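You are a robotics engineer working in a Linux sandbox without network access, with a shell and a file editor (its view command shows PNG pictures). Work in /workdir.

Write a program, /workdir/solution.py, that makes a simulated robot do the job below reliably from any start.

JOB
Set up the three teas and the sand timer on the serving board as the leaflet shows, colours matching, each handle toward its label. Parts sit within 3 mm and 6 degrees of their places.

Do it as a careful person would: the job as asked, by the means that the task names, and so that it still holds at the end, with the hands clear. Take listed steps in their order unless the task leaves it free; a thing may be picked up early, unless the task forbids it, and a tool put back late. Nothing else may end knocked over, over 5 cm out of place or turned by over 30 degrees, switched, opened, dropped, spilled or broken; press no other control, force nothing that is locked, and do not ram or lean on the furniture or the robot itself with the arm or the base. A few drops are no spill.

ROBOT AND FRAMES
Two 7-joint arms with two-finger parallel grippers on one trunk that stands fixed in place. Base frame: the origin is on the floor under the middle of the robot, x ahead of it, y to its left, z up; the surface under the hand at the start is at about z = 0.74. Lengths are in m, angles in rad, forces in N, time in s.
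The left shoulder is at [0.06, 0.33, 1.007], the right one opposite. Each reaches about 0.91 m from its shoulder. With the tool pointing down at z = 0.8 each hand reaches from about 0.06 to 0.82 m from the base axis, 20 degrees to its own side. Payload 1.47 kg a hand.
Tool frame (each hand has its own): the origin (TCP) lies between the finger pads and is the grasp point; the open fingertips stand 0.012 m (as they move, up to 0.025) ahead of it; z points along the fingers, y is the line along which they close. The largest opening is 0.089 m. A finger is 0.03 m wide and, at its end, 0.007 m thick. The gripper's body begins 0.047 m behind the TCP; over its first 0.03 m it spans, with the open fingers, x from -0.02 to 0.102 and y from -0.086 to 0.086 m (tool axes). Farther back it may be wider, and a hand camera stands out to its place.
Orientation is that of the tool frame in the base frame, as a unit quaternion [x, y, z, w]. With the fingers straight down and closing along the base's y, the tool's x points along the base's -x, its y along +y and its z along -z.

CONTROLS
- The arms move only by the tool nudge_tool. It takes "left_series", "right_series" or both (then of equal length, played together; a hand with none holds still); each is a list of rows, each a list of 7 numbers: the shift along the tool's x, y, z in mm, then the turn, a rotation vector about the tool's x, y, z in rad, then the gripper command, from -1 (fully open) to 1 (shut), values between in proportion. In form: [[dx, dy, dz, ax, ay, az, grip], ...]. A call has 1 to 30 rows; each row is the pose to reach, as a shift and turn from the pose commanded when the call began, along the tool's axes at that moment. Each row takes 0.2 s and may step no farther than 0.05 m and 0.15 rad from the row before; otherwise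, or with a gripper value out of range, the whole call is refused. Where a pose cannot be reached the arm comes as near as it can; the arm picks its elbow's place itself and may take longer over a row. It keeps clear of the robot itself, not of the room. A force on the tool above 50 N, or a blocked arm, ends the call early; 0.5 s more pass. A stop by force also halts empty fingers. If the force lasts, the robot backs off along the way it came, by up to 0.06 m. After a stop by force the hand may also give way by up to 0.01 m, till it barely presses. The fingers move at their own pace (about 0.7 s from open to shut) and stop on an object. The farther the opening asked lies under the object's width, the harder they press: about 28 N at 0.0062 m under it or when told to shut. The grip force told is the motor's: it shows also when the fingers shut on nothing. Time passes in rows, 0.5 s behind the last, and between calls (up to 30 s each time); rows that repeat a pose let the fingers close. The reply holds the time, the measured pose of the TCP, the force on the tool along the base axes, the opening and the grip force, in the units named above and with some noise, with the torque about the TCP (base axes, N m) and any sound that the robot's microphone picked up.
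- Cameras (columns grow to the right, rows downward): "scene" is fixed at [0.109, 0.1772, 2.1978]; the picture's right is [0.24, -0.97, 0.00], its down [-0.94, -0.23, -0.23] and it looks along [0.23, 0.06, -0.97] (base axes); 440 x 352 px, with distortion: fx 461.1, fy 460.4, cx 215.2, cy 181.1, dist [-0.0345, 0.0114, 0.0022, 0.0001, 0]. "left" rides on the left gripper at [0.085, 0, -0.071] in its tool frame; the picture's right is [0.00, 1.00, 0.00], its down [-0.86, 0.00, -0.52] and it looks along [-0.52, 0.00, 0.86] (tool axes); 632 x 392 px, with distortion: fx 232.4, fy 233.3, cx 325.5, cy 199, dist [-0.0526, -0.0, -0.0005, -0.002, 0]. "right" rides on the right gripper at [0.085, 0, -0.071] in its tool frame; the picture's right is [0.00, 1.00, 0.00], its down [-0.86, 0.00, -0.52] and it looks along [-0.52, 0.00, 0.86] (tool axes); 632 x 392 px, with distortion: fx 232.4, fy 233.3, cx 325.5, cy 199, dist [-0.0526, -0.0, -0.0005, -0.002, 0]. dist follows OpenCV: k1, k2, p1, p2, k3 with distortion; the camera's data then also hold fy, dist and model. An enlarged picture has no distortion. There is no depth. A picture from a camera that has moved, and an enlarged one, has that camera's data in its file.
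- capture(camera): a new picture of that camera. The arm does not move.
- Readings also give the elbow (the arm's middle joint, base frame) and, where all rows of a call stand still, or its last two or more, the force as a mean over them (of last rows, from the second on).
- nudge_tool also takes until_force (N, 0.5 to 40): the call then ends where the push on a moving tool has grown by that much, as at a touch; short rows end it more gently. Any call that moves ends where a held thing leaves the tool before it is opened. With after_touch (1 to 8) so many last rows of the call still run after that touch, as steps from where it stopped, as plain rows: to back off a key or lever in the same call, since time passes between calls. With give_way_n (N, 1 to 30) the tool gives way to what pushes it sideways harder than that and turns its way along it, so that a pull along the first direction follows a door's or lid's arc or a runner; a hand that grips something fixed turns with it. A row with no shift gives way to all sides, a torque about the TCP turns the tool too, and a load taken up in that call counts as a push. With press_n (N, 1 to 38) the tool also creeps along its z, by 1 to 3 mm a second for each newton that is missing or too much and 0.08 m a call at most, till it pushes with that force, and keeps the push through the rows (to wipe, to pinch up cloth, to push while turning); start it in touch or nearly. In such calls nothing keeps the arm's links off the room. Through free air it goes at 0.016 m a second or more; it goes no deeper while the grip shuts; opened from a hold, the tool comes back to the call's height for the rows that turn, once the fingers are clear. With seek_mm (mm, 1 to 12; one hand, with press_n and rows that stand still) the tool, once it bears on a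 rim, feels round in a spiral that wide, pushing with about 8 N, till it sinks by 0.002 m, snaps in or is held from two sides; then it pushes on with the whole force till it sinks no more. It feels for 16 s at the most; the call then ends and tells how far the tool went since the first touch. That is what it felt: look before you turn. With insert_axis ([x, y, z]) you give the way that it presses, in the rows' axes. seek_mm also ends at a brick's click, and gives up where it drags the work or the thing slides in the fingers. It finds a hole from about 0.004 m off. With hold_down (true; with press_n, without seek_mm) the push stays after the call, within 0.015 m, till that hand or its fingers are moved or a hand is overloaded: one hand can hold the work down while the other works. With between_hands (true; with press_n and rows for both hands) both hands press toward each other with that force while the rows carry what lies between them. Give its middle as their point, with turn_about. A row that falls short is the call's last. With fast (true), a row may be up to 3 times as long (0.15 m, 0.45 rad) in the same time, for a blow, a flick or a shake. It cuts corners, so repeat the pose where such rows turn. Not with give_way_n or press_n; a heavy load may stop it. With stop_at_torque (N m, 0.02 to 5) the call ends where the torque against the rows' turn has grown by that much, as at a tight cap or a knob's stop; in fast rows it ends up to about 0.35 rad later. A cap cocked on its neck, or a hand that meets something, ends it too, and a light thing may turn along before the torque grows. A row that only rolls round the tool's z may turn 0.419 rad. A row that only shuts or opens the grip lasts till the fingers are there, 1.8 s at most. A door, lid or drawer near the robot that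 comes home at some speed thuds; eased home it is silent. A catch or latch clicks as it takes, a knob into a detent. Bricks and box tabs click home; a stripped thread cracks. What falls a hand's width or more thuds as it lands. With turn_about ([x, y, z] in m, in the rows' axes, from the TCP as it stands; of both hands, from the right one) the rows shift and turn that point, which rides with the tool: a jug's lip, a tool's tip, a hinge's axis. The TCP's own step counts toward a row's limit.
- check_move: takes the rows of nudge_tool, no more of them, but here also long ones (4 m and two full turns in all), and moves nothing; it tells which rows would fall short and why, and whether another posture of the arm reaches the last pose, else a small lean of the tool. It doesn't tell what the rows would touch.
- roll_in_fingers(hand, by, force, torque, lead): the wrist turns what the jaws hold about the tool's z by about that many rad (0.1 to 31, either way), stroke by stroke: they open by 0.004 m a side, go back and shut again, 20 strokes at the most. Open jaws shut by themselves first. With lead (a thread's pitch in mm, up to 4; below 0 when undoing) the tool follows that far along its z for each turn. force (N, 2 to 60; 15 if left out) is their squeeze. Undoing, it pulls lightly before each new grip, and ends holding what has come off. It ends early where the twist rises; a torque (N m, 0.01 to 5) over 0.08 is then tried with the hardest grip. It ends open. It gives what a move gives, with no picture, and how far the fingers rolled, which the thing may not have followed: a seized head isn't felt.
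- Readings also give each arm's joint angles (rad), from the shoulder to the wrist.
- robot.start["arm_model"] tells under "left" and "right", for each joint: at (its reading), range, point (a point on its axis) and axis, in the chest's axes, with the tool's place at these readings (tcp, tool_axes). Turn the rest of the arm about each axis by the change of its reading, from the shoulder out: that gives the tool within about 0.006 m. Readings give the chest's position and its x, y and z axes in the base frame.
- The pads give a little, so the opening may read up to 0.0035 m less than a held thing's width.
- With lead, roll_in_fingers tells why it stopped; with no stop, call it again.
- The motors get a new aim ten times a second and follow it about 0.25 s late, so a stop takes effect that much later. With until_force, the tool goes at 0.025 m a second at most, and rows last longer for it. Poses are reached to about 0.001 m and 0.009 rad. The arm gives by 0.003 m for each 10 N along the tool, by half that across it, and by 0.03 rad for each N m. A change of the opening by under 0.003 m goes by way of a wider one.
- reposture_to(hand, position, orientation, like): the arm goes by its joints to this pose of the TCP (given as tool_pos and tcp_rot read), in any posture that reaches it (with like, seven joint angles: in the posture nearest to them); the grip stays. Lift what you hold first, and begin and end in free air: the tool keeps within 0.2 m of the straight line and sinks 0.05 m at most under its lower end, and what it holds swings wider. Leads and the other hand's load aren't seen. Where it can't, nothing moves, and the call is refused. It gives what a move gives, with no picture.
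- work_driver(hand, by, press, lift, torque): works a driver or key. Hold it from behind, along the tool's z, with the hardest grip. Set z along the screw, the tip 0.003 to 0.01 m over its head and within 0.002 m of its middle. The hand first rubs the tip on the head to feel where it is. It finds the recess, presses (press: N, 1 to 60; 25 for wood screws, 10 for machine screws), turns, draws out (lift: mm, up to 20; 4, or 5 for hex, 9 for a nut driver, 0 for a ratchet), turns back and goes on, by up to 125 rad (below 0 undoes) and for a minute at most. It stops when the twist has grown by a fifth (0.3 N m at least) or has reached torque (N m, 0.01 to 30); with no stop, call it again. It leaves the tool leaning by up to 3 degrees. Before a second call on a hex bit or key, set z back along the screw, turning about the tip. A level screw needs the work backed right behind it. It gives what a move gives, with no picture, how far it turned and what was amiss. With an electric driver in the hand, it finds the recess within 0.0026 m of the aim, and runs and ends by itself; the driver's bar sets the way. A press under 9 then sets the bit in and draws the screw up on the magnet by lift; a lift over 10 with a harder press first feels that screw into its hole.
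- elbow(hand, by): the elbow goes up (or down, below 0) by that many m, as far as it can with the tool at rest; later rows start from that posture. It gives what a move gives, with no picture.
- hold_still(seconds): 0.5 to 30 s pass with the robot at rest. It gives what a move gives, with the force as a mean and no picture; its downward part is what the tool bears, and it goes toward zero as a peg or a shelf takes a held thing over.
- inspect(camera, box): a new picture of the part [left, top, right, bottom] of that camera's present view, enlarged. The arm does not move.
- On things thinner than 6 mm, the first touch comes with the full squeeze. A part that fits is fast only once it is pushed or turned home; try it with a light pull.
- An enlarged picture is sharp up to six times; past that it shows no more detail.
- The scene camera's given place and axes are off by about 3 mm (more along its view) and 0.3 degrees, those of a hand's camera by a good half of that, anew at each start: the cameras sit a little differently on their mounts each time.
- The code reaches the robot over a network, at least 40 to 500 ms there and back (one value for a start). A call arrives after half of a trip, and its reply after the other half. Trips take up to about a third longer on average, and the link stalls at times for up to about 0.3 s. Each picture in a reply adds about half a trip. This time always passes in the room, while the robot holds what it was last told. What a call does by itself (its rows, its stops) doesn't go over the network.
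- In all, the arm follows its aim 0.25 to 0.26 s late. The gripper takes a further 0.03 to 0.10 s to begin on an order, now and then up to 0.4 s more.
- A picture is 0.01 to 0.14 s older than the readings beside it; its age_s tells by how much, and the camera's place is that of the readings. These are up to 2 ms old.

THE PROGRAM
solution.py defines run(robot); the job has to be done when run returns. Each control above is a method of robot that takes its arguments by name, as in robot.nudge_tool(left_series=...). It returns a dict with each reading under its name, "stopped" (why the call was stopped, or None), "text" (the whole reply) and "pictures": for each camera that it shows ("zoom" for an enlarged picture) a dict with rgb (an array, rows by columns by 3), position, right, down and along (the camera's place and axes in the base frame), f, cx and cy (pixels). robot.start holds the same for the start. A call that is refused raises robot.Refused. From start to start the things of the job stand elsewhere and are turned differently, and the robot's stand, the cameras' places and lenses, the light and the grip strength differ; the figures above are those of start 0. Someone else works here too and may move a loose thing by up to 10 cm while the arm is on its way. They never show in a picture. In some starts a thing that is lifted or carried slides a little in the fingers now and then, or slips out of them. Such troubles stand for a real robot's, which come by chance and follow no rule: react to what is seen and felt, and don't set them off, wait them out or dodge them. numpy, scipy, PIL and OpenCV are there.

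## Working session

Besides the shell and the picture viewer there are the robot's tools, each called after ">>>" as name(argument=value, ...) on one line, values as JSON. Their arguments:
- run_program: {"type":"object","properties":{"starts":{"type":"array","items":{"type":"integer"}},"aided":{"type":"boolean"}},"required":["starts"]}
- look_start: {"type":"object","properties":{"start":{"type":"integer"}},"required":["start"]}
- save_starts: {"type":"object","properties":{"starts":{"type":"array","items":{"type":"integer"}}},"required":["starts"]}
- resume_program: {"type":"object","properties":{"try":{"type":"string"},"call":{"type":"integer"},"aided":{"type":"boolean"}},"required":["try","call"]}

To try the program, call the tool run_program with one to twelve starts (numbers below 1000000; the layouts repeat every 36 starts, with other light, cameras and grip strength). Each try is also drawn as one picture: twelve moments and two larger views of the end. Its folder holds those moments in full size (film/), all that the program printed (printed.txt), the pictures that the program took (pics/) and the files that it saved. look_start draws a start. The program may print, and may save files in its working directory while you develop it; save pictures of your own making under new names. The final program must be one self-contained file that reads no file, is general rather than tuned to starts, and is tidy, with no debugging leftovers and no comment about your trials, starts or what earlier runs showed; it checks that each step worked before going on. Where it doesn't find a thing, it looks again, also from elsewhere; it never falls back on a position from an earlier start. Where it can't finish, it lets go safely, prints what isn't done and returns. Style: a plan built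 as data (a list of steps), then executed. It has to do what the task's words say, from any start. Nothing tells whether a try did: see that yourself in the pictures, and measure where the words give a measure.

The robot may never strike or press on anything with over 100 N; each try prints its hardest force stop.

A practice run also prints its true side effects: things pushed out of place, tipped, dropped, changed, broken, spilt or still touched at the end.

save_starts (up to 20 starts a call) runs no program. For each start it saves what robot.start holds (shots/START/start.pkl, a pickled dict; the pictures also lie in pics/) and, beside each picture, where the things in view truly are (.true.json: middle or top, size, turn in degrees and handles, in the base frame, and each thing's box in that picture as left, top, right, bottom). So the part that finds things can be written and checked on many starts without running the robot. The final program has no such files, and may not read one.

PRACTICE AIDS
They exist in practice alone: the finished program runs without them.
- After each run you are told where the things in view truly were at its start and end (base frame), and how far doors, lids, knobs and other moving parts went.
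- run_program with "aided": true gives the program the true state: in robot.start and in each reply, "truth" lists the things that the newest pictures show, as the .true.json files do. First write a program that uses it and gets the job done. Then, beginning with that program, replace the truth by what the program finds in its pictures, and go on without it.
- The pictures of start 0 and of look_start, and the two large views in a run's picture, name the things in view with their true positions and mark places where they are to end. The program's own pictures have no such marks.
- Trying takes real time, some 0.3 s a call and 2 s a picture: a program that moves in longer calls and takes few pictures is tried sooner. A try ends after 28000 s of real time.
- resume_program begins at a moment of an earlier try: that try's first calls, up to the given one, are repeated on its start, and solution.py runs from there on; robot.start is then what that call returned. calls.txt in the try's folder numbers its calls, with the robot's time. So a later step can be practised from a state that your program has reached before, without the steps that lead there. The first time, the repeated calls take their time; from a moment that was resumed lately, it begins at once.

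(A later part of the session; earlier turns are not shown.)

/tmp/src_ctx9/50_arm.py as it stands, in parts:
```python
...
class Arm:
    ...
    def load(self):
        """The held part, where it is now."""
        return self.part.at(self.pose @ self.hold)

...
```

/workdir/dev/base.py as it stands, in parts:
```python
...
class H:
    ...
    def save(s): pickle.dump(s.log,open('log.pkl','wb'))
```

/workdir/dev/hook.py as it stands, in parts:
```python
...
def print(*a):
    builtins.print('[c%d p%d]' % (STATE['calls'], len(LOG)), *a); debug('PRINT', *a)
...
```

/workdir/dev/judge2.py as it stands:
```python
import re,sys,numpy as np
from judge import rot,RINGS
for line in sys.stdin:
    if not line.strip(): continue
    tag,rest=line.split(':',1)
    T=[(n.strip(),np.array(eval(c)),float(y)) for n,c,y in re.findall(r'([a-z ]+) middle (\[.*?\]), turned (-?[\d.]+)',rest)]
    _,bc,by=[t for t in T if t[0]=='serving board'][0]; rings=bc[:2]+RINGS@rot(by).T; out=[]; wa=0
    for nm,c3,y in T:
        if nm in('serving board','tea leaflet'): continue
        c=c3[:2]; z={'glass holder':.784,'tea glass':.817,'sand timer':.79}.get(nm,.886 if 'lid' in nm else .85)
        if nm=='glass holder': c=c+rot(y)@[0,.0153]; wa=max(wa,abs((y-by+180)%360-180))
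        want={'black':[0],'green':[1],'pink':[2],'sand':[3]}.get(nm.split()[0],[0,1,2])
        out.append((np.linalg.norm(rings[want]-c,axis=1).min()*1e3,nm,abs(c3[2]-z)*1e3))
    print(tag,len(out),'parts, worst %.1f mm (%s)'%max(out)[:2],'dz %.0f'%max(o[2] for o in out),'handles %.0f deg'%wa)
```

>>> run_program(starts=[123,124,125,126,152,177])

```text
start 123: the program ran to its end; ended at 860 s after 520 calls; force stops 0; side effects: none; picture: runs/032_start123/film.png
truly, at the start (base frame, m): serving board middle [0.609, 0.079, 0.75], turned -92.0 degrees; glass holder middle [0.542, 0.593, 0.772], turned 129.0 degrees; tea glass middle [0.403, 0.388, 0.789], turned -132.0 degrees; black strainer middle [0.464, 0.166, 0.769], turned 148.0 degrees; black strainer lid middle [0.735, 0.357, 0.753], turned -154.0 degrees; glass holder middle [0.717, 0.529, 0.772], turned 71.0 degrees; tea glass middle [0.433, -0.307, 0.789], turned -14.0 degrees; green strainer middle [0.54, 0.453, 0.769], turned 177.0 degrees; green strainer lid middle [0.473, -0.025, 0.753], turned -40.0 degrees; glass holder middle [0.713, -0.264, 0.772], turned -108.0 degrees; tea glass middle [0.602, -0.324, 0.789], turned -130.0 degrees; pink strainer middle [0.793, -0.143, 0.769], turned 26.0 degrees; pink strainer lid middle [0.419, -0.143, 0.753], turned -20.0 degrees; sand timer middle [0.657, -0.151, 0.778], turned -178.0 degrees
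truly, at the end (base frame, m): serving board middle [0.609, 0.079, 0.75], turned -92.0 degrees; glass holder middle [0.61, 0.108, 0.784], turned -92.0 degrees; tea glass middle [0.629, 0.203, 0.817], turned -154.0 degrees; black strainer middle [0.629, 0.203, 0.85], turned 144.0 degrees; black strainer lid middle [0.629, 0.204, 0.886], turned 174.0 degrees; glass holder middle [0.614, 0.203, 0.784], turned -92.0 degrees; tea glass middle [0.624, 0.014, 0.817], turned 14.0 degrees; green strainer middle [0.626, 0.108, 0.85], turned 135.0 degrees; green strainer lid middle [0.626, 0.108, 0.886], turned -21.0 degrees; glass holder middle [0.608, 0.014, 0.784], turned -92.0 degrees; tea glass middle [0.626, 0.108, 0.817], turned -91.0 degrees; pink strainer middle [0.624, 0.013, 0.85], turned 44.0 degrees; pink strainer lid middle [0.624, 0.013, 0.886], turned -2.0 degrees; sand timer middle [0.621, -0.065, 0.79], turned 100.0 degrees

start 124: the program ran to its end; ended at 1944 s after 1220 calls; force stops 0; side effects: strainer black on the floor; picture: runs/032_start124/film.png
truly, at the start (base frame, m): serving board middle [0.673, 0.205, 0.75], turned -85.0 degrees; glass holder middle [0.602, 0.636, 0.772], turned 9.0 degrees; tea glass middle [0.452, 0.431, 0.789], turned 130.0 degrees; black strainer middle [0.423, 0.037, 0.769], turned 70.0 degrees; black strainer lid middle [0.531, 0.098, 0.753], turned -158.0 degrees; glass holder middle [0.618, 0.512, 0.772], turned 25.0 degrees; tea glass middle [0.624, -0.242, 0.789], turned -104.0 degrees; green strainer middle [0.503, 0.543, 0.769], turned -68.0 degrees; green strainer lid middle [0.425, 0.329, 0.753], turned -145.0 degrees; glass holder middle [0.845, -0.177, 0.772], turned 67.0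 degrees; tea glass middle [0.648, -0.045, 0.789], turned 55.0 degrees; pink strainer middle [0.517, -0.055, 0.769], turned 118.0 degrees; pink strainer lid middle [0.484, 0.211, 0.753], turned 130.0 degrees; sand timer middle [0.774, -0.089, 0.778], turned 48.0 degrees
truly, at the end (base frame, m): serving board middle [0.673, 0.205, 0.75], turned -85.0 degrees; glass holder middle [0.68, 0.141, 0.784], turned -85.0 degrees; tea glass middle [0.677, 0.332, 0.817], turned 125.0 degrees; black strainer middle [1.054, -0.145, 0.026], turned 37.0 degrees; black strainer lid middle [0.531, 0.098, 0.753], turned -158.0 degrees; glass holder middle [0.662, 0.33, 0.784], turned -85.0 degrees; tea glass middle [0.696, 0.143, 0.817], turned -30.0 degrees; green strainer middle [0.503, 0.543, 0.769], turned -68.0 degrees; green strainer lid middle [0.425, 0.329, 0.753], turned -145.0 degrees; glass holder middle [0.671, 0.235, 0.784], turned -85.0 degrees; tea glass middle [0.686, 0.237, 0.817], turned 36.0 degrees; pink strainer middle [0.517, -0.055, 0.769], turned 118.0 degrees; pink strainer lid middle [0.484, 0.211, 0.753], turned 130.0 degrees; sand timer middle [0.774, -0.089, 0.778], turned 48.0 degrees
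holder on ring 1: the holder is not under the hand
black strainer on ring 1: the black strainer slipped out of the fingers
black strainer on ring 1: a strainer is not to be seen
black strainer on ring 1: a strainer is not to be seen
black strainer on ring 1: a strainer is not to be seen
black strainer on ring 1: a strainer is not to be seen
black strainer on ring 1: a strainer is not to be seen
black strainer on ring 1: a strainer is not to be seen
black strainer on ring 1: a strainer is not to be seen
not done: black strainer on ring 1
not done: green strainer on ring 2
not done: pink strainer on ring 3
not done: black lid on ring 1
not done: green lid on ring 2
not done: pink lid on ring 3
not done: timer on ring 4

start 125: the program ran to its end; ended at 1058 s after 592 calls; force stops 0; side effects: none; picture: runs/032_start125/film.png
truly, at the start (base frame, m): serving board middle [0.675, 0.168, 0.75], turned -95.0 degrees; glass holder middle [0.498, 0.361, 0.772], turned 53.0 degrees; tea glass middle [0.887, 0.412, 0.789], turned -178.0 degrees; black strainer middle [0.517, -0.156, 0.769], turned 32.0 degrees; black strainer lid middle [0.551, 0.467, 0.753], turned 23.0 degrees; glass holder middle [0.738, 0.463, 0.772], turned -60.0 degrees; tea glass middle [0.638, -0.074, 0.789], turned 68.0 degrees; green strainer middle [0.65, 0.587, 0.769], turned -165.0 degrees; green strainer lid middle [0.422, 0.102, 0.753], turned -87.0 degrees; glass holder middle [0.82, -0.208, 0.772], turned -3.0 degrees; tea glass middle [0.669, -0.171, 0.789], turned -35.0 degrees; pink strainer middle [0.532, 0.057, 0.769], turned -120.0 degrees; pink strainer lid middle [0.474, 0.262, 0.753], turned 172.0 degrees; sand timer middle [0.705, -0.263, 0.778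], turned -156.0 degrees
truly, at the end (base frame, m): serving board middle [0.675, 0.168, 0.75], turned -95.0 degrees; glass holder middle [0.679, 0.197, 0.784], turned -96.0 degrees; tea glass middle [0.702, 0.29, 0.817], turned 137.0 degrees; black strainer middle [0.702, 0.291, 0.85], turned 77.0 degrees; black strainer lid middle [0.702, 0.291, 0.886], turned -1.0 degrees; glass holder middle [0.687, 0.292, 0.784], turned -95.0 degrees; tea glass middle [0.694, 0.196, 0.817], turned 53.0 degrees; green strainer middle [0.694, 0.197, 0.85], turned 139.0 degrees; green strainer lid middle [0.694, 0.196, 0.886], turned -73.0 degrees; glass holder middle [0.669, 0.103, 0.784], turned -97.0 degrees; tea glass middle [0.684, 0.101, 0.817], turned -11.0 degrees; pink strainer middle [0.685, 0.102, 0.85], turned -117.0 degrees; pink strainer lid middle [0.685, 0.101, 0.886], turned 166.0 degrees; sand timer middle [0.677, 0.024, 0.79], turned -112.0 degrees
holder on ring 3: the pink strainer is not where it was

start 126: the program ran to its end; ended at 972 s after 545 calls; force stops 0; side effects: none; picture: runs/032_start126/film.png
truly, at the start (base frame, m): serving board middle [0.505, 0.15, 0.75], turned -90.0 degrees; glass holder middle [0.553, 0.64, 0.772], turned 23.0 degrees; tea glass middle [0.378, 0.519, 0.789], turned -98.0 degrees; black strainer middle [0.504, -0.294, 0.769], turned -153.0 degrees; black strainer lid middle [0.64, 0.215, 0.753], turned 147.0 degrees; glass holder middle [0.552, 0.508, 0.772], turned 70.0 degrees; tea glass middle [0.647, 0.016, 0.789], turned 16.0 degrees; green strainer middle [0.313, 0.351, 0.769], turned -3.0 degrees; green strainer lid middle [0.31, -0.147, 0.753], turned -55.0 degrees; glass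 holder middle [0.41, -0.302, 0.772], turned 2.0 degrees; tea glass middle [0.416, -0.143, 0.789], turned -124.0 degrees; pink strainer middle [0.524, -0.095, 0.769], turned -26.0 degrees; pink strainer lid middle [0.331, 0.208, 0.753], turned 177.0 degrees; sand timer middle [0.387, -0.001, 0.778], turned -114.0 degrees; tea leaflet middle [0.807, 0.175, 0.873], turned -90.0 degrees
truly, at the end (base frame, m): serving board middle [0.505, 0.15, 0.75], turned -90.0 degrees; glass holder middle [0.506, 0.275, 0.784], turned -91.0 degrees; tea glass middle [0.522, 0.275, 0.817], turned -138.0 degrees; black strainer middle [0.521, 0.275, 0.85], turned -114.0 degrees; black strainer lid middle [0.522, 0.274, 0.886], turned 177.0 degrees; glass holder middle [0.506, 0.084, 0.784], turned -90.0 degrees; tea glass middle [0.521, 0.18, 0.817], turned -4.0 degrees; green strainer middle [0.522, 0.18, 0.85], turned -24.0 degrees; green strainer lid middle [0.522, 0.18, 0.886], turned -15.0 degrees; glass holder middle [0.507, 0.18, 0.784], turned -91.0 degrees; tea glass middle [0.521, 0.085, 0.817], turned -92.0 degrees; pink strainer middle [0.521, 0.085, 0.85], turned -15.0 degrees; pink strainer lid middle [0.521, 0.085, 0.886], turned 157.0 degrees; sand timer middle [0.52, 0.006, 0.79], turned -144.0 degrees
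glass on ring 3: the glass is not where it was

start 152: the program ran to its end; ended at 930 s after 513 calls; force stops 0; side effects: none; picture: runs/032_start152/film.png
truly, at the start (base frame, m): serving board middle [0.643, 0.145, 0.75], turned -90.0 degrees; glass holder middle [0.609, 0.427, 0.772], turned -25.0 degrees; tea glass middle [0.732, 0.637, 0.789], turned 128.0 degrees; black strainer middle [0.585, -0.104, 0.769], turned -108.0 degrees; black strainer lid middle [0.503, 0.154, 0.753], turned -5.0 degrees; glass holder middle [0.473, 0.401, 0.772], turned 2.0 degrees; tea glass middle [0.421, -0.259, 0.789], turned -45.0 degrees; green strainer middle [0.709, 0.485, 0.769], turned -9.0 degrees; green strainer lid middle [0.417, 0.121, 0.753], turned -50.0 degrees; glass holder middle [0.806, -0.123, 0.772], turned 161.0 degrees; tea glass middle [0.649, -0.212, 0.789], turned -56.0 degrees; pink strainer middle [0.502, -0.005, 0.769], turned 166.0 degrees; pink strainer lid middle [0.436, -0.098, 0.753], turned -121.0 degrees; sand timer middle [0.76, 0.02, 0.778], turned -113.0 degrees
truly, at the end (base frame, m): serving board middle [0.643, 0.145, 0.75], turned -90.0 degrees; glass holder middle [0.644, 0.08, 0.784], turned -90.0 degrees; tea glass middle [0.659, 0.175, 0.817], turned 58.0 degrees; black strainer middle [0.659, 0.27, 0.85], turned -79.0 degrees; black strainer lid middle [0.659, 0.27, 0.886], turned 12.0 degrees; glass holder middle [0.644, 0.271, 0.784], turned -90.0 degrees; tea glass middle [0.659, 0.27, 0.817], turned 5.0 degrees; green strainer middle [0.659, 0.175, 0.85], turned -48.0 degrees; green strainer lid middle [0.658, 0.175, 0.886], turned -30.0 degrees; glass holder middle [0.643, 0.175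, 0.784], turned -90.0 degrees; tea glass middle [0.66, 0.08, 0.817], turned -37.0 degrees; pink strainer middle [0.659, 0.081, 0.85], turned 175.0 degrees; pink strainer lid middle [0.659, 0.08, 0.886], turned -91.0 degrees; sand timer middle [0.658, 0.003, 0.79], turned -84.0 degrees
black lid on ring 1: the black lid slipped out of the fingers

start 177: the program ran to its end; ended at 1025 s after 547 calls; force stops 0; side effects: none; picture: runs/032_start177/film.png
truly, at the start (base frame, m): serving board middle [0.716, 0.286, 0.75], turned -91.0 degrees; glass holder middle [0.83, 0.634, 0.772], turned 114.0 degrees; tea glass middle [0.663, 0.556, 0.789], turned -83.0 degrees; black strainer middle [0.715, -0.171, 0.769], turned -98.0 degrees; black strainer lid middle [0.443, 0.5, 0.753], turned 126.0 degrees; glass holder middle [0.526, 0.637, 0.772], turned 34.0 degrees; tea glass middle [0.467, -0.138, 0.789], turned -113.0 degrees; green strainer middle [0.922, 0.491, 0.769], turned -135.0 degrees; green strainer lid middle [0.577, 0.382, 0.753], turned 156.0 degrees; glass holder middle [0.825, -0.082, 0.772], turned -77.0 degrees; tea glass middle [0.689, 0.034, 0.789], turned -33.0 degrees; pink strainer middle [0.511, 0.117, 0.769], turned -72.0 degrees; pink strainer lid middle [0.493, 0.244, 0.753], turned -5.0 degrees; sand timer middle [0.576, -0.06, 0.778], turned 15.0 degrees
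truly, at the end (base frame, m): serving board middle [0.716, 0.285, 0.75], turned -91.0 degrees; glass holder middle [0.718, 0.316, 0.784], turned -90.0 degrees; tea glass middle [0.733, 0.316, 0.817], turned -64.0 degrees; black strainer middle [0.734, 0.411, 0.85], turned -74.0 degrees; black strainer lid middle [0.735, 0.41, 0.886], turned 115.0 degrees; glass holder middle [0.715, 0.22, 0.784], turned -91.0 degrees; tea glass middle [0.735, 0.41, 0.817], turned -54.0 degrees; green strainer middle [0.732, 0.315, 0.85], turned -77.0 degrees; green strainer lid middle [0.732, 0.316, 0.886], turned 145.0 degrees; glass holder middle [0.72, 0.411, 0.784], turned -92.0 degrees; tea glass middle [0.731, 0.22, 0.817], turned 25.0 degrees; pink strainer middle [0.73, 0.221, 0.85], turned -75.0 degrees; pink strainer lid middle [0.73, 0.22, 0.886], turned -6.0 degrees; sand timer middle [0.729, 0.141, 0.79], turned 105.0 degrees
```

```bash
cd /workdir; md5sum solution.py; ls runs/032_start124 runs/032_start124/film; ls runs/032_start124/pics | wc -l; cat runs/032_start124/printed.txt; head -c 1500 runs/032_start124/calls.txt; grep -n -i 'thud\|left the\|slip' runs/032_start124/calls.txt | head
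```

```text
cb21033bbecb6cf2a3b5525e19c9b980  solution.py
runs/032_start124:
calls.txt
film
film.png
pics
printed.txt
solution.py

runs/032_start124/film:
00_0s.png
01_52s.png
02_123s.png
03_216s.png
04_305s.png
05_476s.png
06_657s.png
07_949s.png
08_1111s.png
09_1368s.png
10_1600s.png
11_1944s.png
478
holder on ring 1: the holder is not under the hand
black strainer on ring 1: the black strainer slipped out of the fingers
black strainer on ring 1: a strainer is not to be seen
black strainer on ring 1: a strainer is not to be seen
black strainer on ring 1: a strainer is not to be seen
black strainer on ring 1: a strainer is not to be seen
black strainer on ring 1: a strainer is not to be seen
black strainer on ring 1: a strainer is not to be seen
black strainer on ring 1: a strainer is not to be seen
not done: black strainer on ring 1
not done: green strainer on ring 2
not done: pink strainer on ring 3
not done: black lid on ring 1
not done: green lid on ring 2
not done: pink lid on ring 3
not done: timer on ring 4
1 1.9 s nudge_tool
2 5.0 s reposture_to
3 7.4 s nudge_tool
4 10.4 s reposture_to
5 10.8 s check_move
6 13.0 s nudge_tool
7 13.3 s check_move
8 15.6 s nudge_tool
9 17.5 s reposture_to
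10 17.8 s inspect
11 18.4 s check_move
12 20.6 s nudge_tool
13 20.9 s check_move
14 23.1 s nudge_tool
15 23.4 s inspect
16 24.0 s check_move
17 27.2 s nudge_tool
18 27.5 s inspect
19 28.1 s check_move
20 31.3 s nudge_tool
21 31.6 s inspect
22 32.2 s check_move
23 34.2 s nudge_tool
24 34.6 s check_move
25 36.8 s nudge_tool
26 38.5 s reposture_to
27 38.8 s check_move
28 41.0 s nudge_tool
29 41.3 s inspect
30 41.9 s check_move
31 44.1 s nudge_tool
32 45.5 s reposture_to
33 45.8 s check_move
34 48.0 s nudge_tool
35 48.3 s inspect
36 48.9 s check_move
37 52.1 s nudge_tool
38 52.4 s inspect
39 53.0 s check_move
40 56.0 s nudge_tool
41 56.3 s inspect
42 86.8 s check_move
43 89.4 s nudge_tool
44 89.7 s check_move
45 92.3 s nudge_tool
46 92.6 s inspect
47 93.4 s check_move
48 96.1 s nudge_tool
49 96.3 s check_move
50 99.4 s nudge_tool
51 99.7 s check_move
52 102.1 s nudge_tool
53 103.5 s reposture_to
54 103.8 s inspect
55 104.7 s check_move
56 107.5 s nudge_tool
57 107.8 s inspect
58 108.7 s check_move
59 111.3 s nudge_tool
60 111.6 s check_move
61 114.6 s nudge_tool
62 114.9 s check_move
63 117.3 s nudge_tool
64 118.7 s reposture_to
65 119.0 s inspect
66 119.8 s check_move
67 123.0 s nudge_tool
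68 123.3 s check_move
69 127.1 s nudge_tool
70 128.6 s reposture_to
71 128.9 s check_move
72 131.9 s nudge_tool
```

View /workdir/runs/032_start124/film.png

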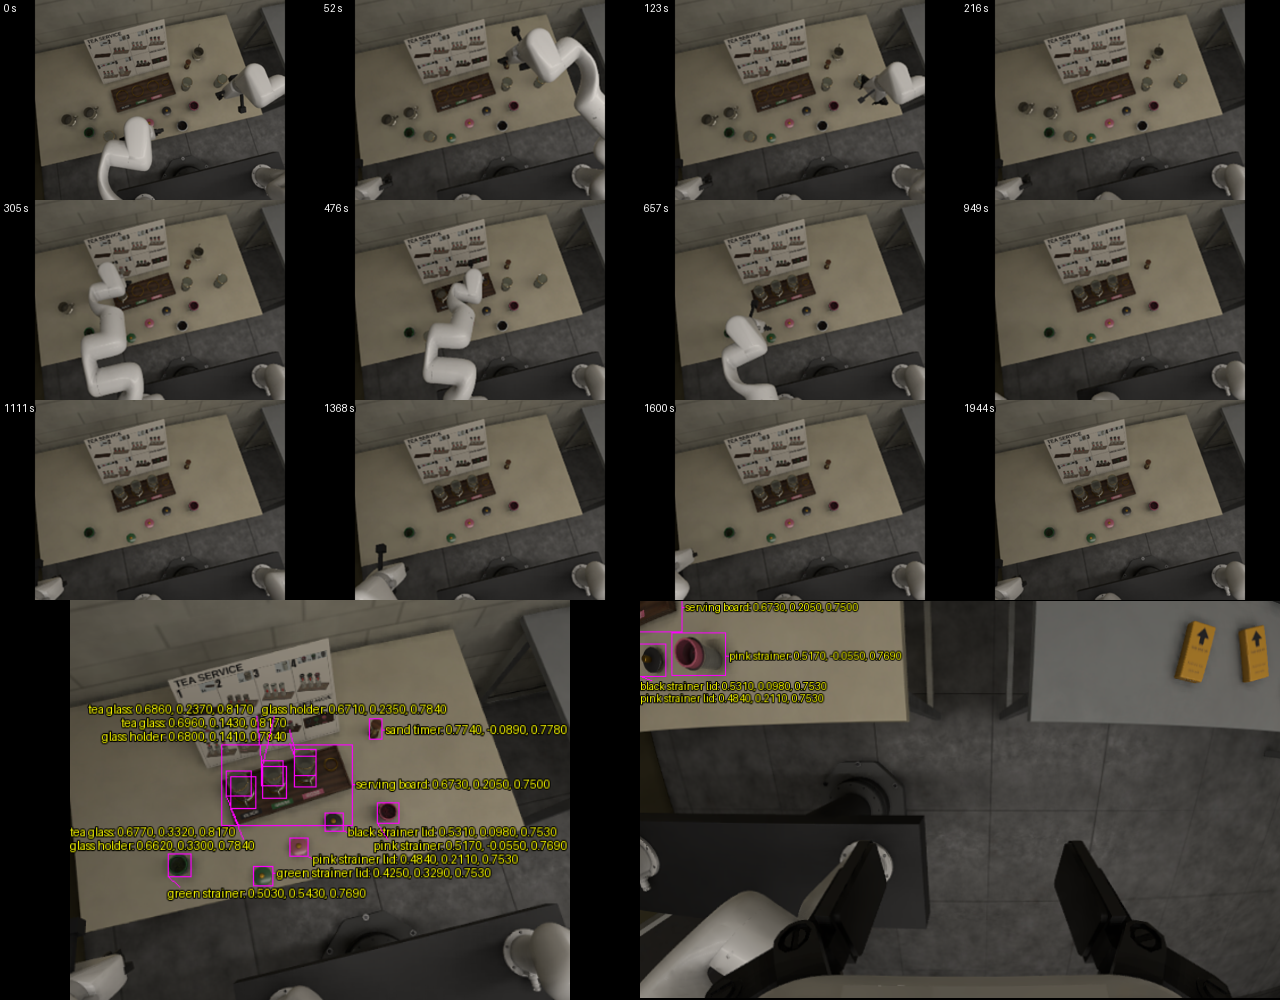

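```bash
cd /workdir; awk '$2>590 && $2<680' runs/032_start124/calls.txt | tr '\n' ';'; echo; ls runs/032_start124/pics | grep png | sed -n 55,85p | tr '\n' ' '; cat dev/plain.py; cat dev/sheet.py; cat runs/032_start124/pics/060*.json | head -c 900
```

```text
310 590.7 s nudge_tool;311 592.3 s nudge_tool;312 592.7 s check_move;313 595.7 s nudge_tool;314 596.0 s check_move;315 599.4 s nudge_tool;316 601.6 s reposture_to;317 601.9 s capture;318 603.4 s nudge_tool;319 603.7 s inspect;320 607.6 s nudge_tool;321 609.4 s nudge_tool;322 612.3 s nudge_tool;323 612.6 s inspect;324 613.3 s check_move;325 615.9 s nudge_tool;326 616.2 s check_move;327 618.8 s nudge_tool;328 619.1 s inspect;329 620.1 s check_move;330 621.7 s nudge_tool;331 623.5 s nudge_tool;332 623.8 s inspect;333 627.6 s nudge_tool;334 632.2 s nudge_tool;335 634.5 s nudge_tool;336 636.1 s nudge_tool;337 638.9 s nudge_tool;338 639.2 s inspect;339 640.8 s nudge_tool;340 641.8 s check_move;341 647.0 s nudge_tool;342 647.3 s check_move;343 651.5 s nudge_tool;344 652.9 s nudge_tool;345 653.3 s check_move;346 656.7 s nudge_tool;347 657.0 s check_move;348 660.8 s nudge_tool;349 662.6 s reposture_to;350 662.9 s capture;351 666.2 s nudge_tool;352 666.5 s inspect;353 669.3 s nudge_tool;354 670.9 s nudge_tool;355 674.2 s nudge_tool;356 675.9 s nudge_tool;357 677.1 s nudge_tool;358 677.4 s check_move;359 679.5 s nudge_tool;360 679.8 s check_move;
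1184_zoom.png 1189_zoom.png 1192_zoom.png 1195_zoom.png 1203_zoom.png 1206_zoom.png 1209_zoom.png 1212_zoom.png 121_left.png 1220_zoom.png 1223_zoom.png 1226_zoom.png 1229_zoom.png 123_zoom.png 1245_zoom.png 1250_zoom.png 1253_zoom.png 1256_zoom.png 1262_zoom.png 1268_zoom.png 1271_zoom.png 1275_zoom.png 132_zoom.png 136_zoom.png 153_left.png 155_zoom.png 160_zoom.png 169_zoom.png 173_zoom.png 182_zoom.png 185_zoom.png from common import *
class Plain:
    """a run without a log: pictures and their json only"""
    def __init__(s,d):
        s.dir='/workdir/runs/'+d; s.files={int(f.split('/')[-1].split('_')[0]):f for f in glob.glob(s.dir+'/pics/*.png') if '/000_' not in f}; s.keys=sorted(s.files); s.cams={k:Camera() for k in('left','right')}
    def view(s,k,side,w=.089):
        p=json.load(open(s.files[k][:-3]+'json')); p['rgb']=np.array(Image.open(s.files[k]).convert('RGB')); return View(p,s.cams[side],w)
    def survey(s):
        views=[s.view(k,'left' if i<4 else 'right') for i,k in enumerate(s.keys[:8])]
        chart=Chart(views,TABLE_AREA); fur=[find_board(chart),find_leaflet(chart)]; things=fur+find_parts(chart,PARTS,fur)
        close=[s.view(k,'right' if i<4 else 'left') for i,k in enumerate(s.keys[8:16])]
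        calibrate(list(s.cams.values()),views+close,[t for t in things if t.kind in('strainer','lid','glass')],things)
        fur[0].pose=fit(best_views(views,fur[0]),fur[0],on_plane(5*MM),things[1:])[0].pose
        return things
if __name__=='__main__':
    R=Plain(sys.argv[1]); T=R.survey(); pickle.dump(([(t.kind,t.pose,t.colour) for t in T],{k:c.mount for k,c in R.cams.items()}),open('/tmp/%s.pkl'%sys.argv[1],'wb'))
import pickle,sys
from PIL import Image
def sheet(ims,name,cols=3,scale=1.0):
    w,h=int(632*scale),int(392*scale)
    W=Image.new('RGB',(w*cols,h*((len(ims)+cols-1)//cols)))
    for i,im in enumerate(ims):
        im=Image.fromarray(im); im=im.resize((int(im.width*scale),int(im.height*scale)),Image.LANCZOS)
        W.paste(im,(w*(i%cols),h*(i//cols)))
    W.save(name)cat: 'runs/032_start124/pics/060*.json': No such file or directory
```

```bash
cd /workdir; python - <<'E'
import glob,json,numpy as np,sys
sys.path.insert(0,'dev')
from PIL import Image,ImageDraw
fs={int(f.split('/')[-1].split('_')[0]):f for f in glob.glob('runs/032_start124/pics/*.png') if '/000_' not in f}
ks=sorted(fs)
calls=[l.split() for l in open('runs/032_start124/calls.txt')]
pc=[c for c in calls if c[-1] in('inspect','capture')]
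print(len(ks),len(pc))
sel=[(k,c) for k,c in zip(ks,pc) if 635<float(c[1])<730]
W=Image.new('RGB',(1264,392*3))
for i,(k,c) in enumerate(sel[:12]):
    p=json.load(open(fs[k][:-3]+'json')); print(k,c,np.round(p['position'],3),np.round(p['along'],2),np.round(p['down'],2))
    if 1<=i<7:
        im=Image.open(fs[k]).convert('RGB').resize((632,392)); ImageDraw.Draw(im).text((5,5),f'{k} t={c[1]}',fill='yellow'); W.paste(im,(632*((i-1)%2),392*((i-1)//2)))
W.save('v/s124.png')
E
awk '$2>660 && $2<720' runs/032_start124/calls.txt | tr '\n' ';'
```

```text
236 236
379 ['338', '639.2', 's', 'inspect'] [0.721 0.168 1.01 ] [-0.01 -0.01 -1.  ] [-0.71 -0.7   0.02]
392 ['350', '662.9', 's', 'capture'] [ 0.489 -0.018  0.944] [-0.4   0.33 -0.86] [-0.65  0.55  0.52]
394 ['352', '666.5', 's', 'inspect'] [ 0.489 -0.018  0.904] [-0.4   0.33 -0.86] [-0.65  0.55  0.52]
404 ['362', '682.0', 's', 'inspect'] [ 0.402 -0.022  1.24 ] [-0.28  0.   -0.96] [-0.96  0.    0.28]
407 ['365', '684.9', 's', 'inspect'] [0.401 0.097 1.24 ] [-0.28  0.   -0.96] [-0.96  0.    0.28]
416 ['373', '698.0', 's', 'inspect'] [0.46  0.3   1.241] [-0.28  0.   -0.96] [-0.96  0.    0.28]
421 ['378', '703.6', 's', 'inspect'] [0.76 0.3  1.24] [-0.28  0.   -0.96] [-0.96  0.    0.28]
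424 ['381', '707.7', 's', 'inspect'] [0.727 0.578 1.241] [-0.28  0.   -0.96] [-0.96  0.    0.28]
427 ['384', '711.7', 's', 'inspect'] [0.46  0.599 1.241] [-0.28  0.   -0.96] [-0.96  0.    0.28]
434 ['391', '719.5', 's', 'inspect'] [ 0.461 -0.301  1.24 ] [-0.28 -0.   -0.96] [-0.96  0.    0.28]
440 ['397', '726.8', 's', 'inspect'] [ 0.76 -0.3   1.24] [-0.28 -0.   -0.96] [-0.96  0.    0.28]
348 660.8 s nudge_tool;349 662.6 s reposture_to;350 662.9 s capture;351 666.2 s nudge_tool;352 666.5 s inspect;353 669.3 s nudge_tool;354 670.9 s nudge_tool;355 674.2 s nudge_tool;356 675.9 s nudge_tool;357 677.1 s nudge_tool;358 677.4 s check_move;359 679.5 s nudge_tool;360 679.8 s check_move;361 681.8 s nudge_tool;362 682.0 s inspect;363 682.6 s check_move;364 684.6 s nudge_tool;365 684.9 s inspect;366 687.7 s nudge_tool;367 690.7 s reposture_to;368 691.0 s check_move;369 693.2 s nudge_tool;370 693.5 s check_move;371 695.8 s nudge_tool;372 697.7 s reposture_to;373 698.0 s inspect;374 698.5 s check_move;375 700.7 s nudge_tool;376 701.0 s check_move;377 703.4 s nudge_tool;378 703.6 s inspect;379 704.2 s check_move;380 707.4 s nudge_tool;381 707.7 s inspect;382 708.2 s check_move;383 711.4 s nudge_tool;384 711.7 s inspect;385 712.3 s check_move;386 714.1 s nudge_tool;387 714.5 s check_move;388 716.7 s nudge_tool;389 717.0 s check_move;390 719.2 s nudge_tool;391 719.5 s inspect;
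```

View /workdir/v/s124.png

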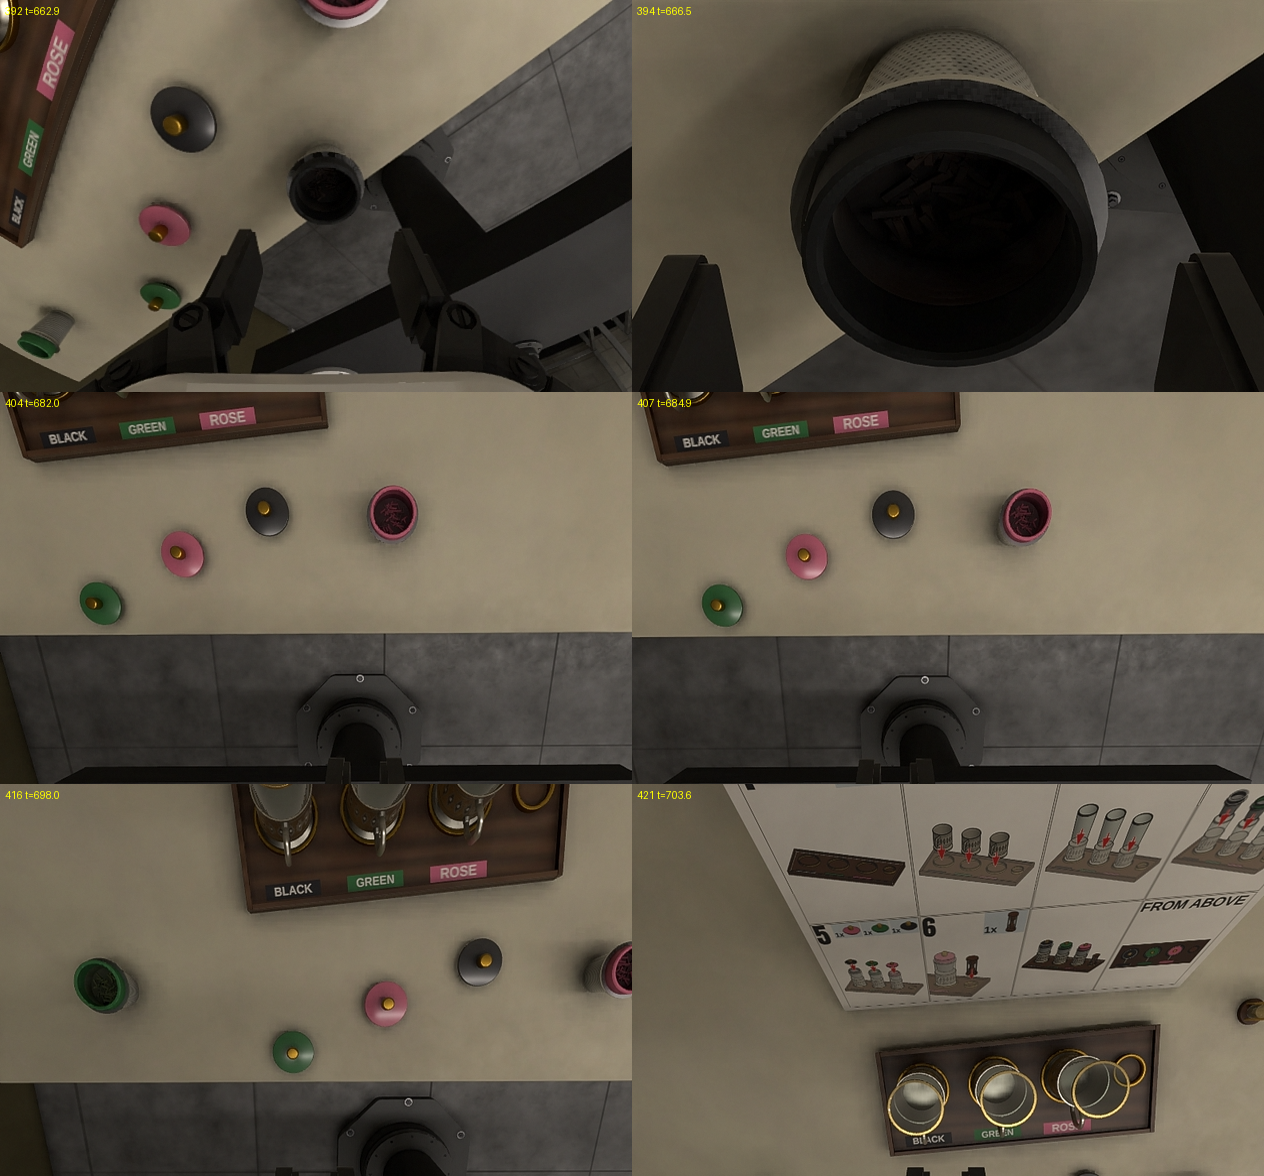

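```bash
cd /workdir/dev; python judge2.py <<'E'
123: serving board middle [0.609, 0.079, 0.75], turned -92.0 degrees; glass holder middle [0.61, 0.108, 0.784], turned -92.0 degrees; tea glass middle [0.629, 0.203, 0.817], turned -154.0 degrees; black strainer middle [0.629, 0.203, 0.85], turned 144.0 degrees; black strainer lid middle [0.629, 0.204, 0.886], turned 174.0 degrees; glass holder middle [0.614, 0.203, 0.784], turned -92.0 degrees; tea glass middle [0.624, 0.014, 0.817], turned 14.0 degrees; green strainer middle [0.626, 0.108, 0.85], turned 135.0 degrees; green strainer lid middle [0.626, 0.108, 0.886], turned -21.0 degrees; glass holder middle [0.608, 0.014, 0.784], turned -92.0 degrees; tea glass middle [0.626, 0.108, 0.817], turned -91.0 degrees; pink strainer middle [0.624, 0.013, 0.85], turned 44.0 degrees; pink strainer lid middle [0.624, 0.013, 0.886], turned -2.0 degrees; sand timer middle [0.621, -0.065, 0.79], turned 100.0 degrees
125: serving board middle [0.675, 0.168, 0.75], turned -95.0 degrees; glass holder middle [0.679, 0.197, 0.784], turned -96.0 degrees; tea glass middle [0.702, 0.29, 0.817], turned 137.0 degrees; black strainer middle [0.702, 0.291, 0.85], turned 77.0 degrees; black strainer lid middle [0.702, 0.291, 0.886], turned -1.0 degrees; glass holder middle [0.687, 0.292, 0.784], turned -95.0 degrees; tea glass middle [0.694, 0.196, 0.817], turned 53.0 degrees; green strainer middle [0.694, 0.197, 0.85], turned 139.0 degrees; green strainer lid middle [0.694, 0.196, 0.886], turned -73.0 degrees; glass holder middle [0.669, 0.103, 0.784], turned -97.0 degrees; tea glass middle [0.684, 0.101, 0.817], turned -11.0 degrees; pink strainer middle [0.685, 0.102, 0.85], turned -117.0 degrees; pink strainer lid middle [0.685, 0.101, 0.886],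 turned 166.0 degrees; sand timer middle [0.677, 0.024, 0.79], turned -112.0 degrees
126: serving board middle [0.505, 0.15, 0.75], turned -90.0 degrees; glass holder middle [0.506, 0.275, 0.784], turned -91.0 degrees; tea glass middle [0.522, 0.275, 0.817], turned -138.0 degrees; black strainer middle [0.521, 0.275, 0.85], turned -114.0 degrees; black strainer lid middle [0.522, 0.274, 0.886], turned 177.0 degrees; glass holder middle [0.506, 0.084, 0.784], turned -90.0 degrees; tea glass middle [0.521, 0.18, 0.817], turned -4.0 degrees; green strainer middle [0.522, 0.18, 0.85], turned -24.0 degrees; green strainer lid middle [0.522, 0.18, 0.886], turned -15.0 degrees; glass holder middle [0.507, 0.18, 0.784], turned -91.0 degrees; tea glass middle [0.521, 0.085, 0.817], turned -92.0 degrees; pink strainer middle [0.521, 0.085, 0.85], turned -15.0 degrees; pink strainer lid middle [0.521, 0.085, 0.886], turned 157.0 degrees; sand timer middle [0.52, 0.006, 0.79], turned -144.0 degrees
152: serving board middle [0.643, 0.145, 0.75], turned -90.0 degrees; glass holder middle [0.644, 0.08, 0.784], turned -90.0 degrees; tea glass middle [0.659, 0.175, 0.817], turned 58.0 degrees; black strainer middle [0.659, 0.27, 0.85], turned -79.0 degrees; black strainer lid middle [0.659, 0.27, 0.886], turned 12.0 degrees; glass holder middle [0.644, 0.271, 0.784], turned -90.0 degrees; tea glass middle [0.659, 0.27, 0.817], turned 5.0 degrees; green strainer middle [0.659, 0.175, 0.85], turned -48.0 degrees; green strainer lid middle [0.658, 0.175, 0.886], turned -30.0 degrees; glass holder middle [0.643, 0.175, 0.784], turned -90.0 degrees; tea glass middle [0.66, 0.08, 0.817], turned -37.0 degrees; pink strainer middle [0.659, 0.081, 0.85], turned 175.0 degrees; pink strainer lid middle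 [0.659, 0.08, 0.886], turned -91.0 degrees; sand timer middle [0.658, 0.003, 0.79], turned -84.0 degrees
177: serving board middle [0.716, 0.285, 0.75], turned -91.0 degrees; glass holder middle [0.718, 0.316, 0.784], turned -90.0 degrees; tea glass middle [0.733, 0.316, 0.817], turned -64.0 degrees; black strainer middle [0.734, 0.411, 0.85], turned -74.0 degrees; black strainer lid middle [0.735, 0.41, 0.886], turned 115.0 degrees; glass holder middle [0.715, 0.22, 0.784], turned -91.0 degrees; tea glass middle [0.735, 0.41, 0.817], turned -54.0 degrees; green strainer middle [0.732, 0.315, 0.85], turned -77.0 degrees; green strainer lid middle [0.732, 0.316, 0.886], turned 145.0 degrees; glass holder middle [0.72, 0.411, 0.784], turned -92.0 degrees; tea glass middle [0.731, 0.22, 0.817], turned 25.0 degrees; pink strainer middle [0.73, 0.221, 0.85], turned -75.0 degrees; pink strainer lid middle [0.73, 0.22, 0.886], turned -6.0 degrees; sand timer middle [0.729, 0.141, 0.79], turned 105.0 degrees
E
```

```text
123 13 parts, worst 1.4 mm (tea glass) dz 0 handles 0 deg
125 13 parts, worst 1.5 mm (tea glass) dz 0 handles 2 deg
126 13 parts, worst 1.4 mm (black strainer lid) dz 0 handles 1 deg
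152 13 parts, worst 1.4 mm (sand timer) dz 0 handles 0 deg
177 13 parts, worst 1.5 mm (pink strainer) dz 0 handles 1 deg
```

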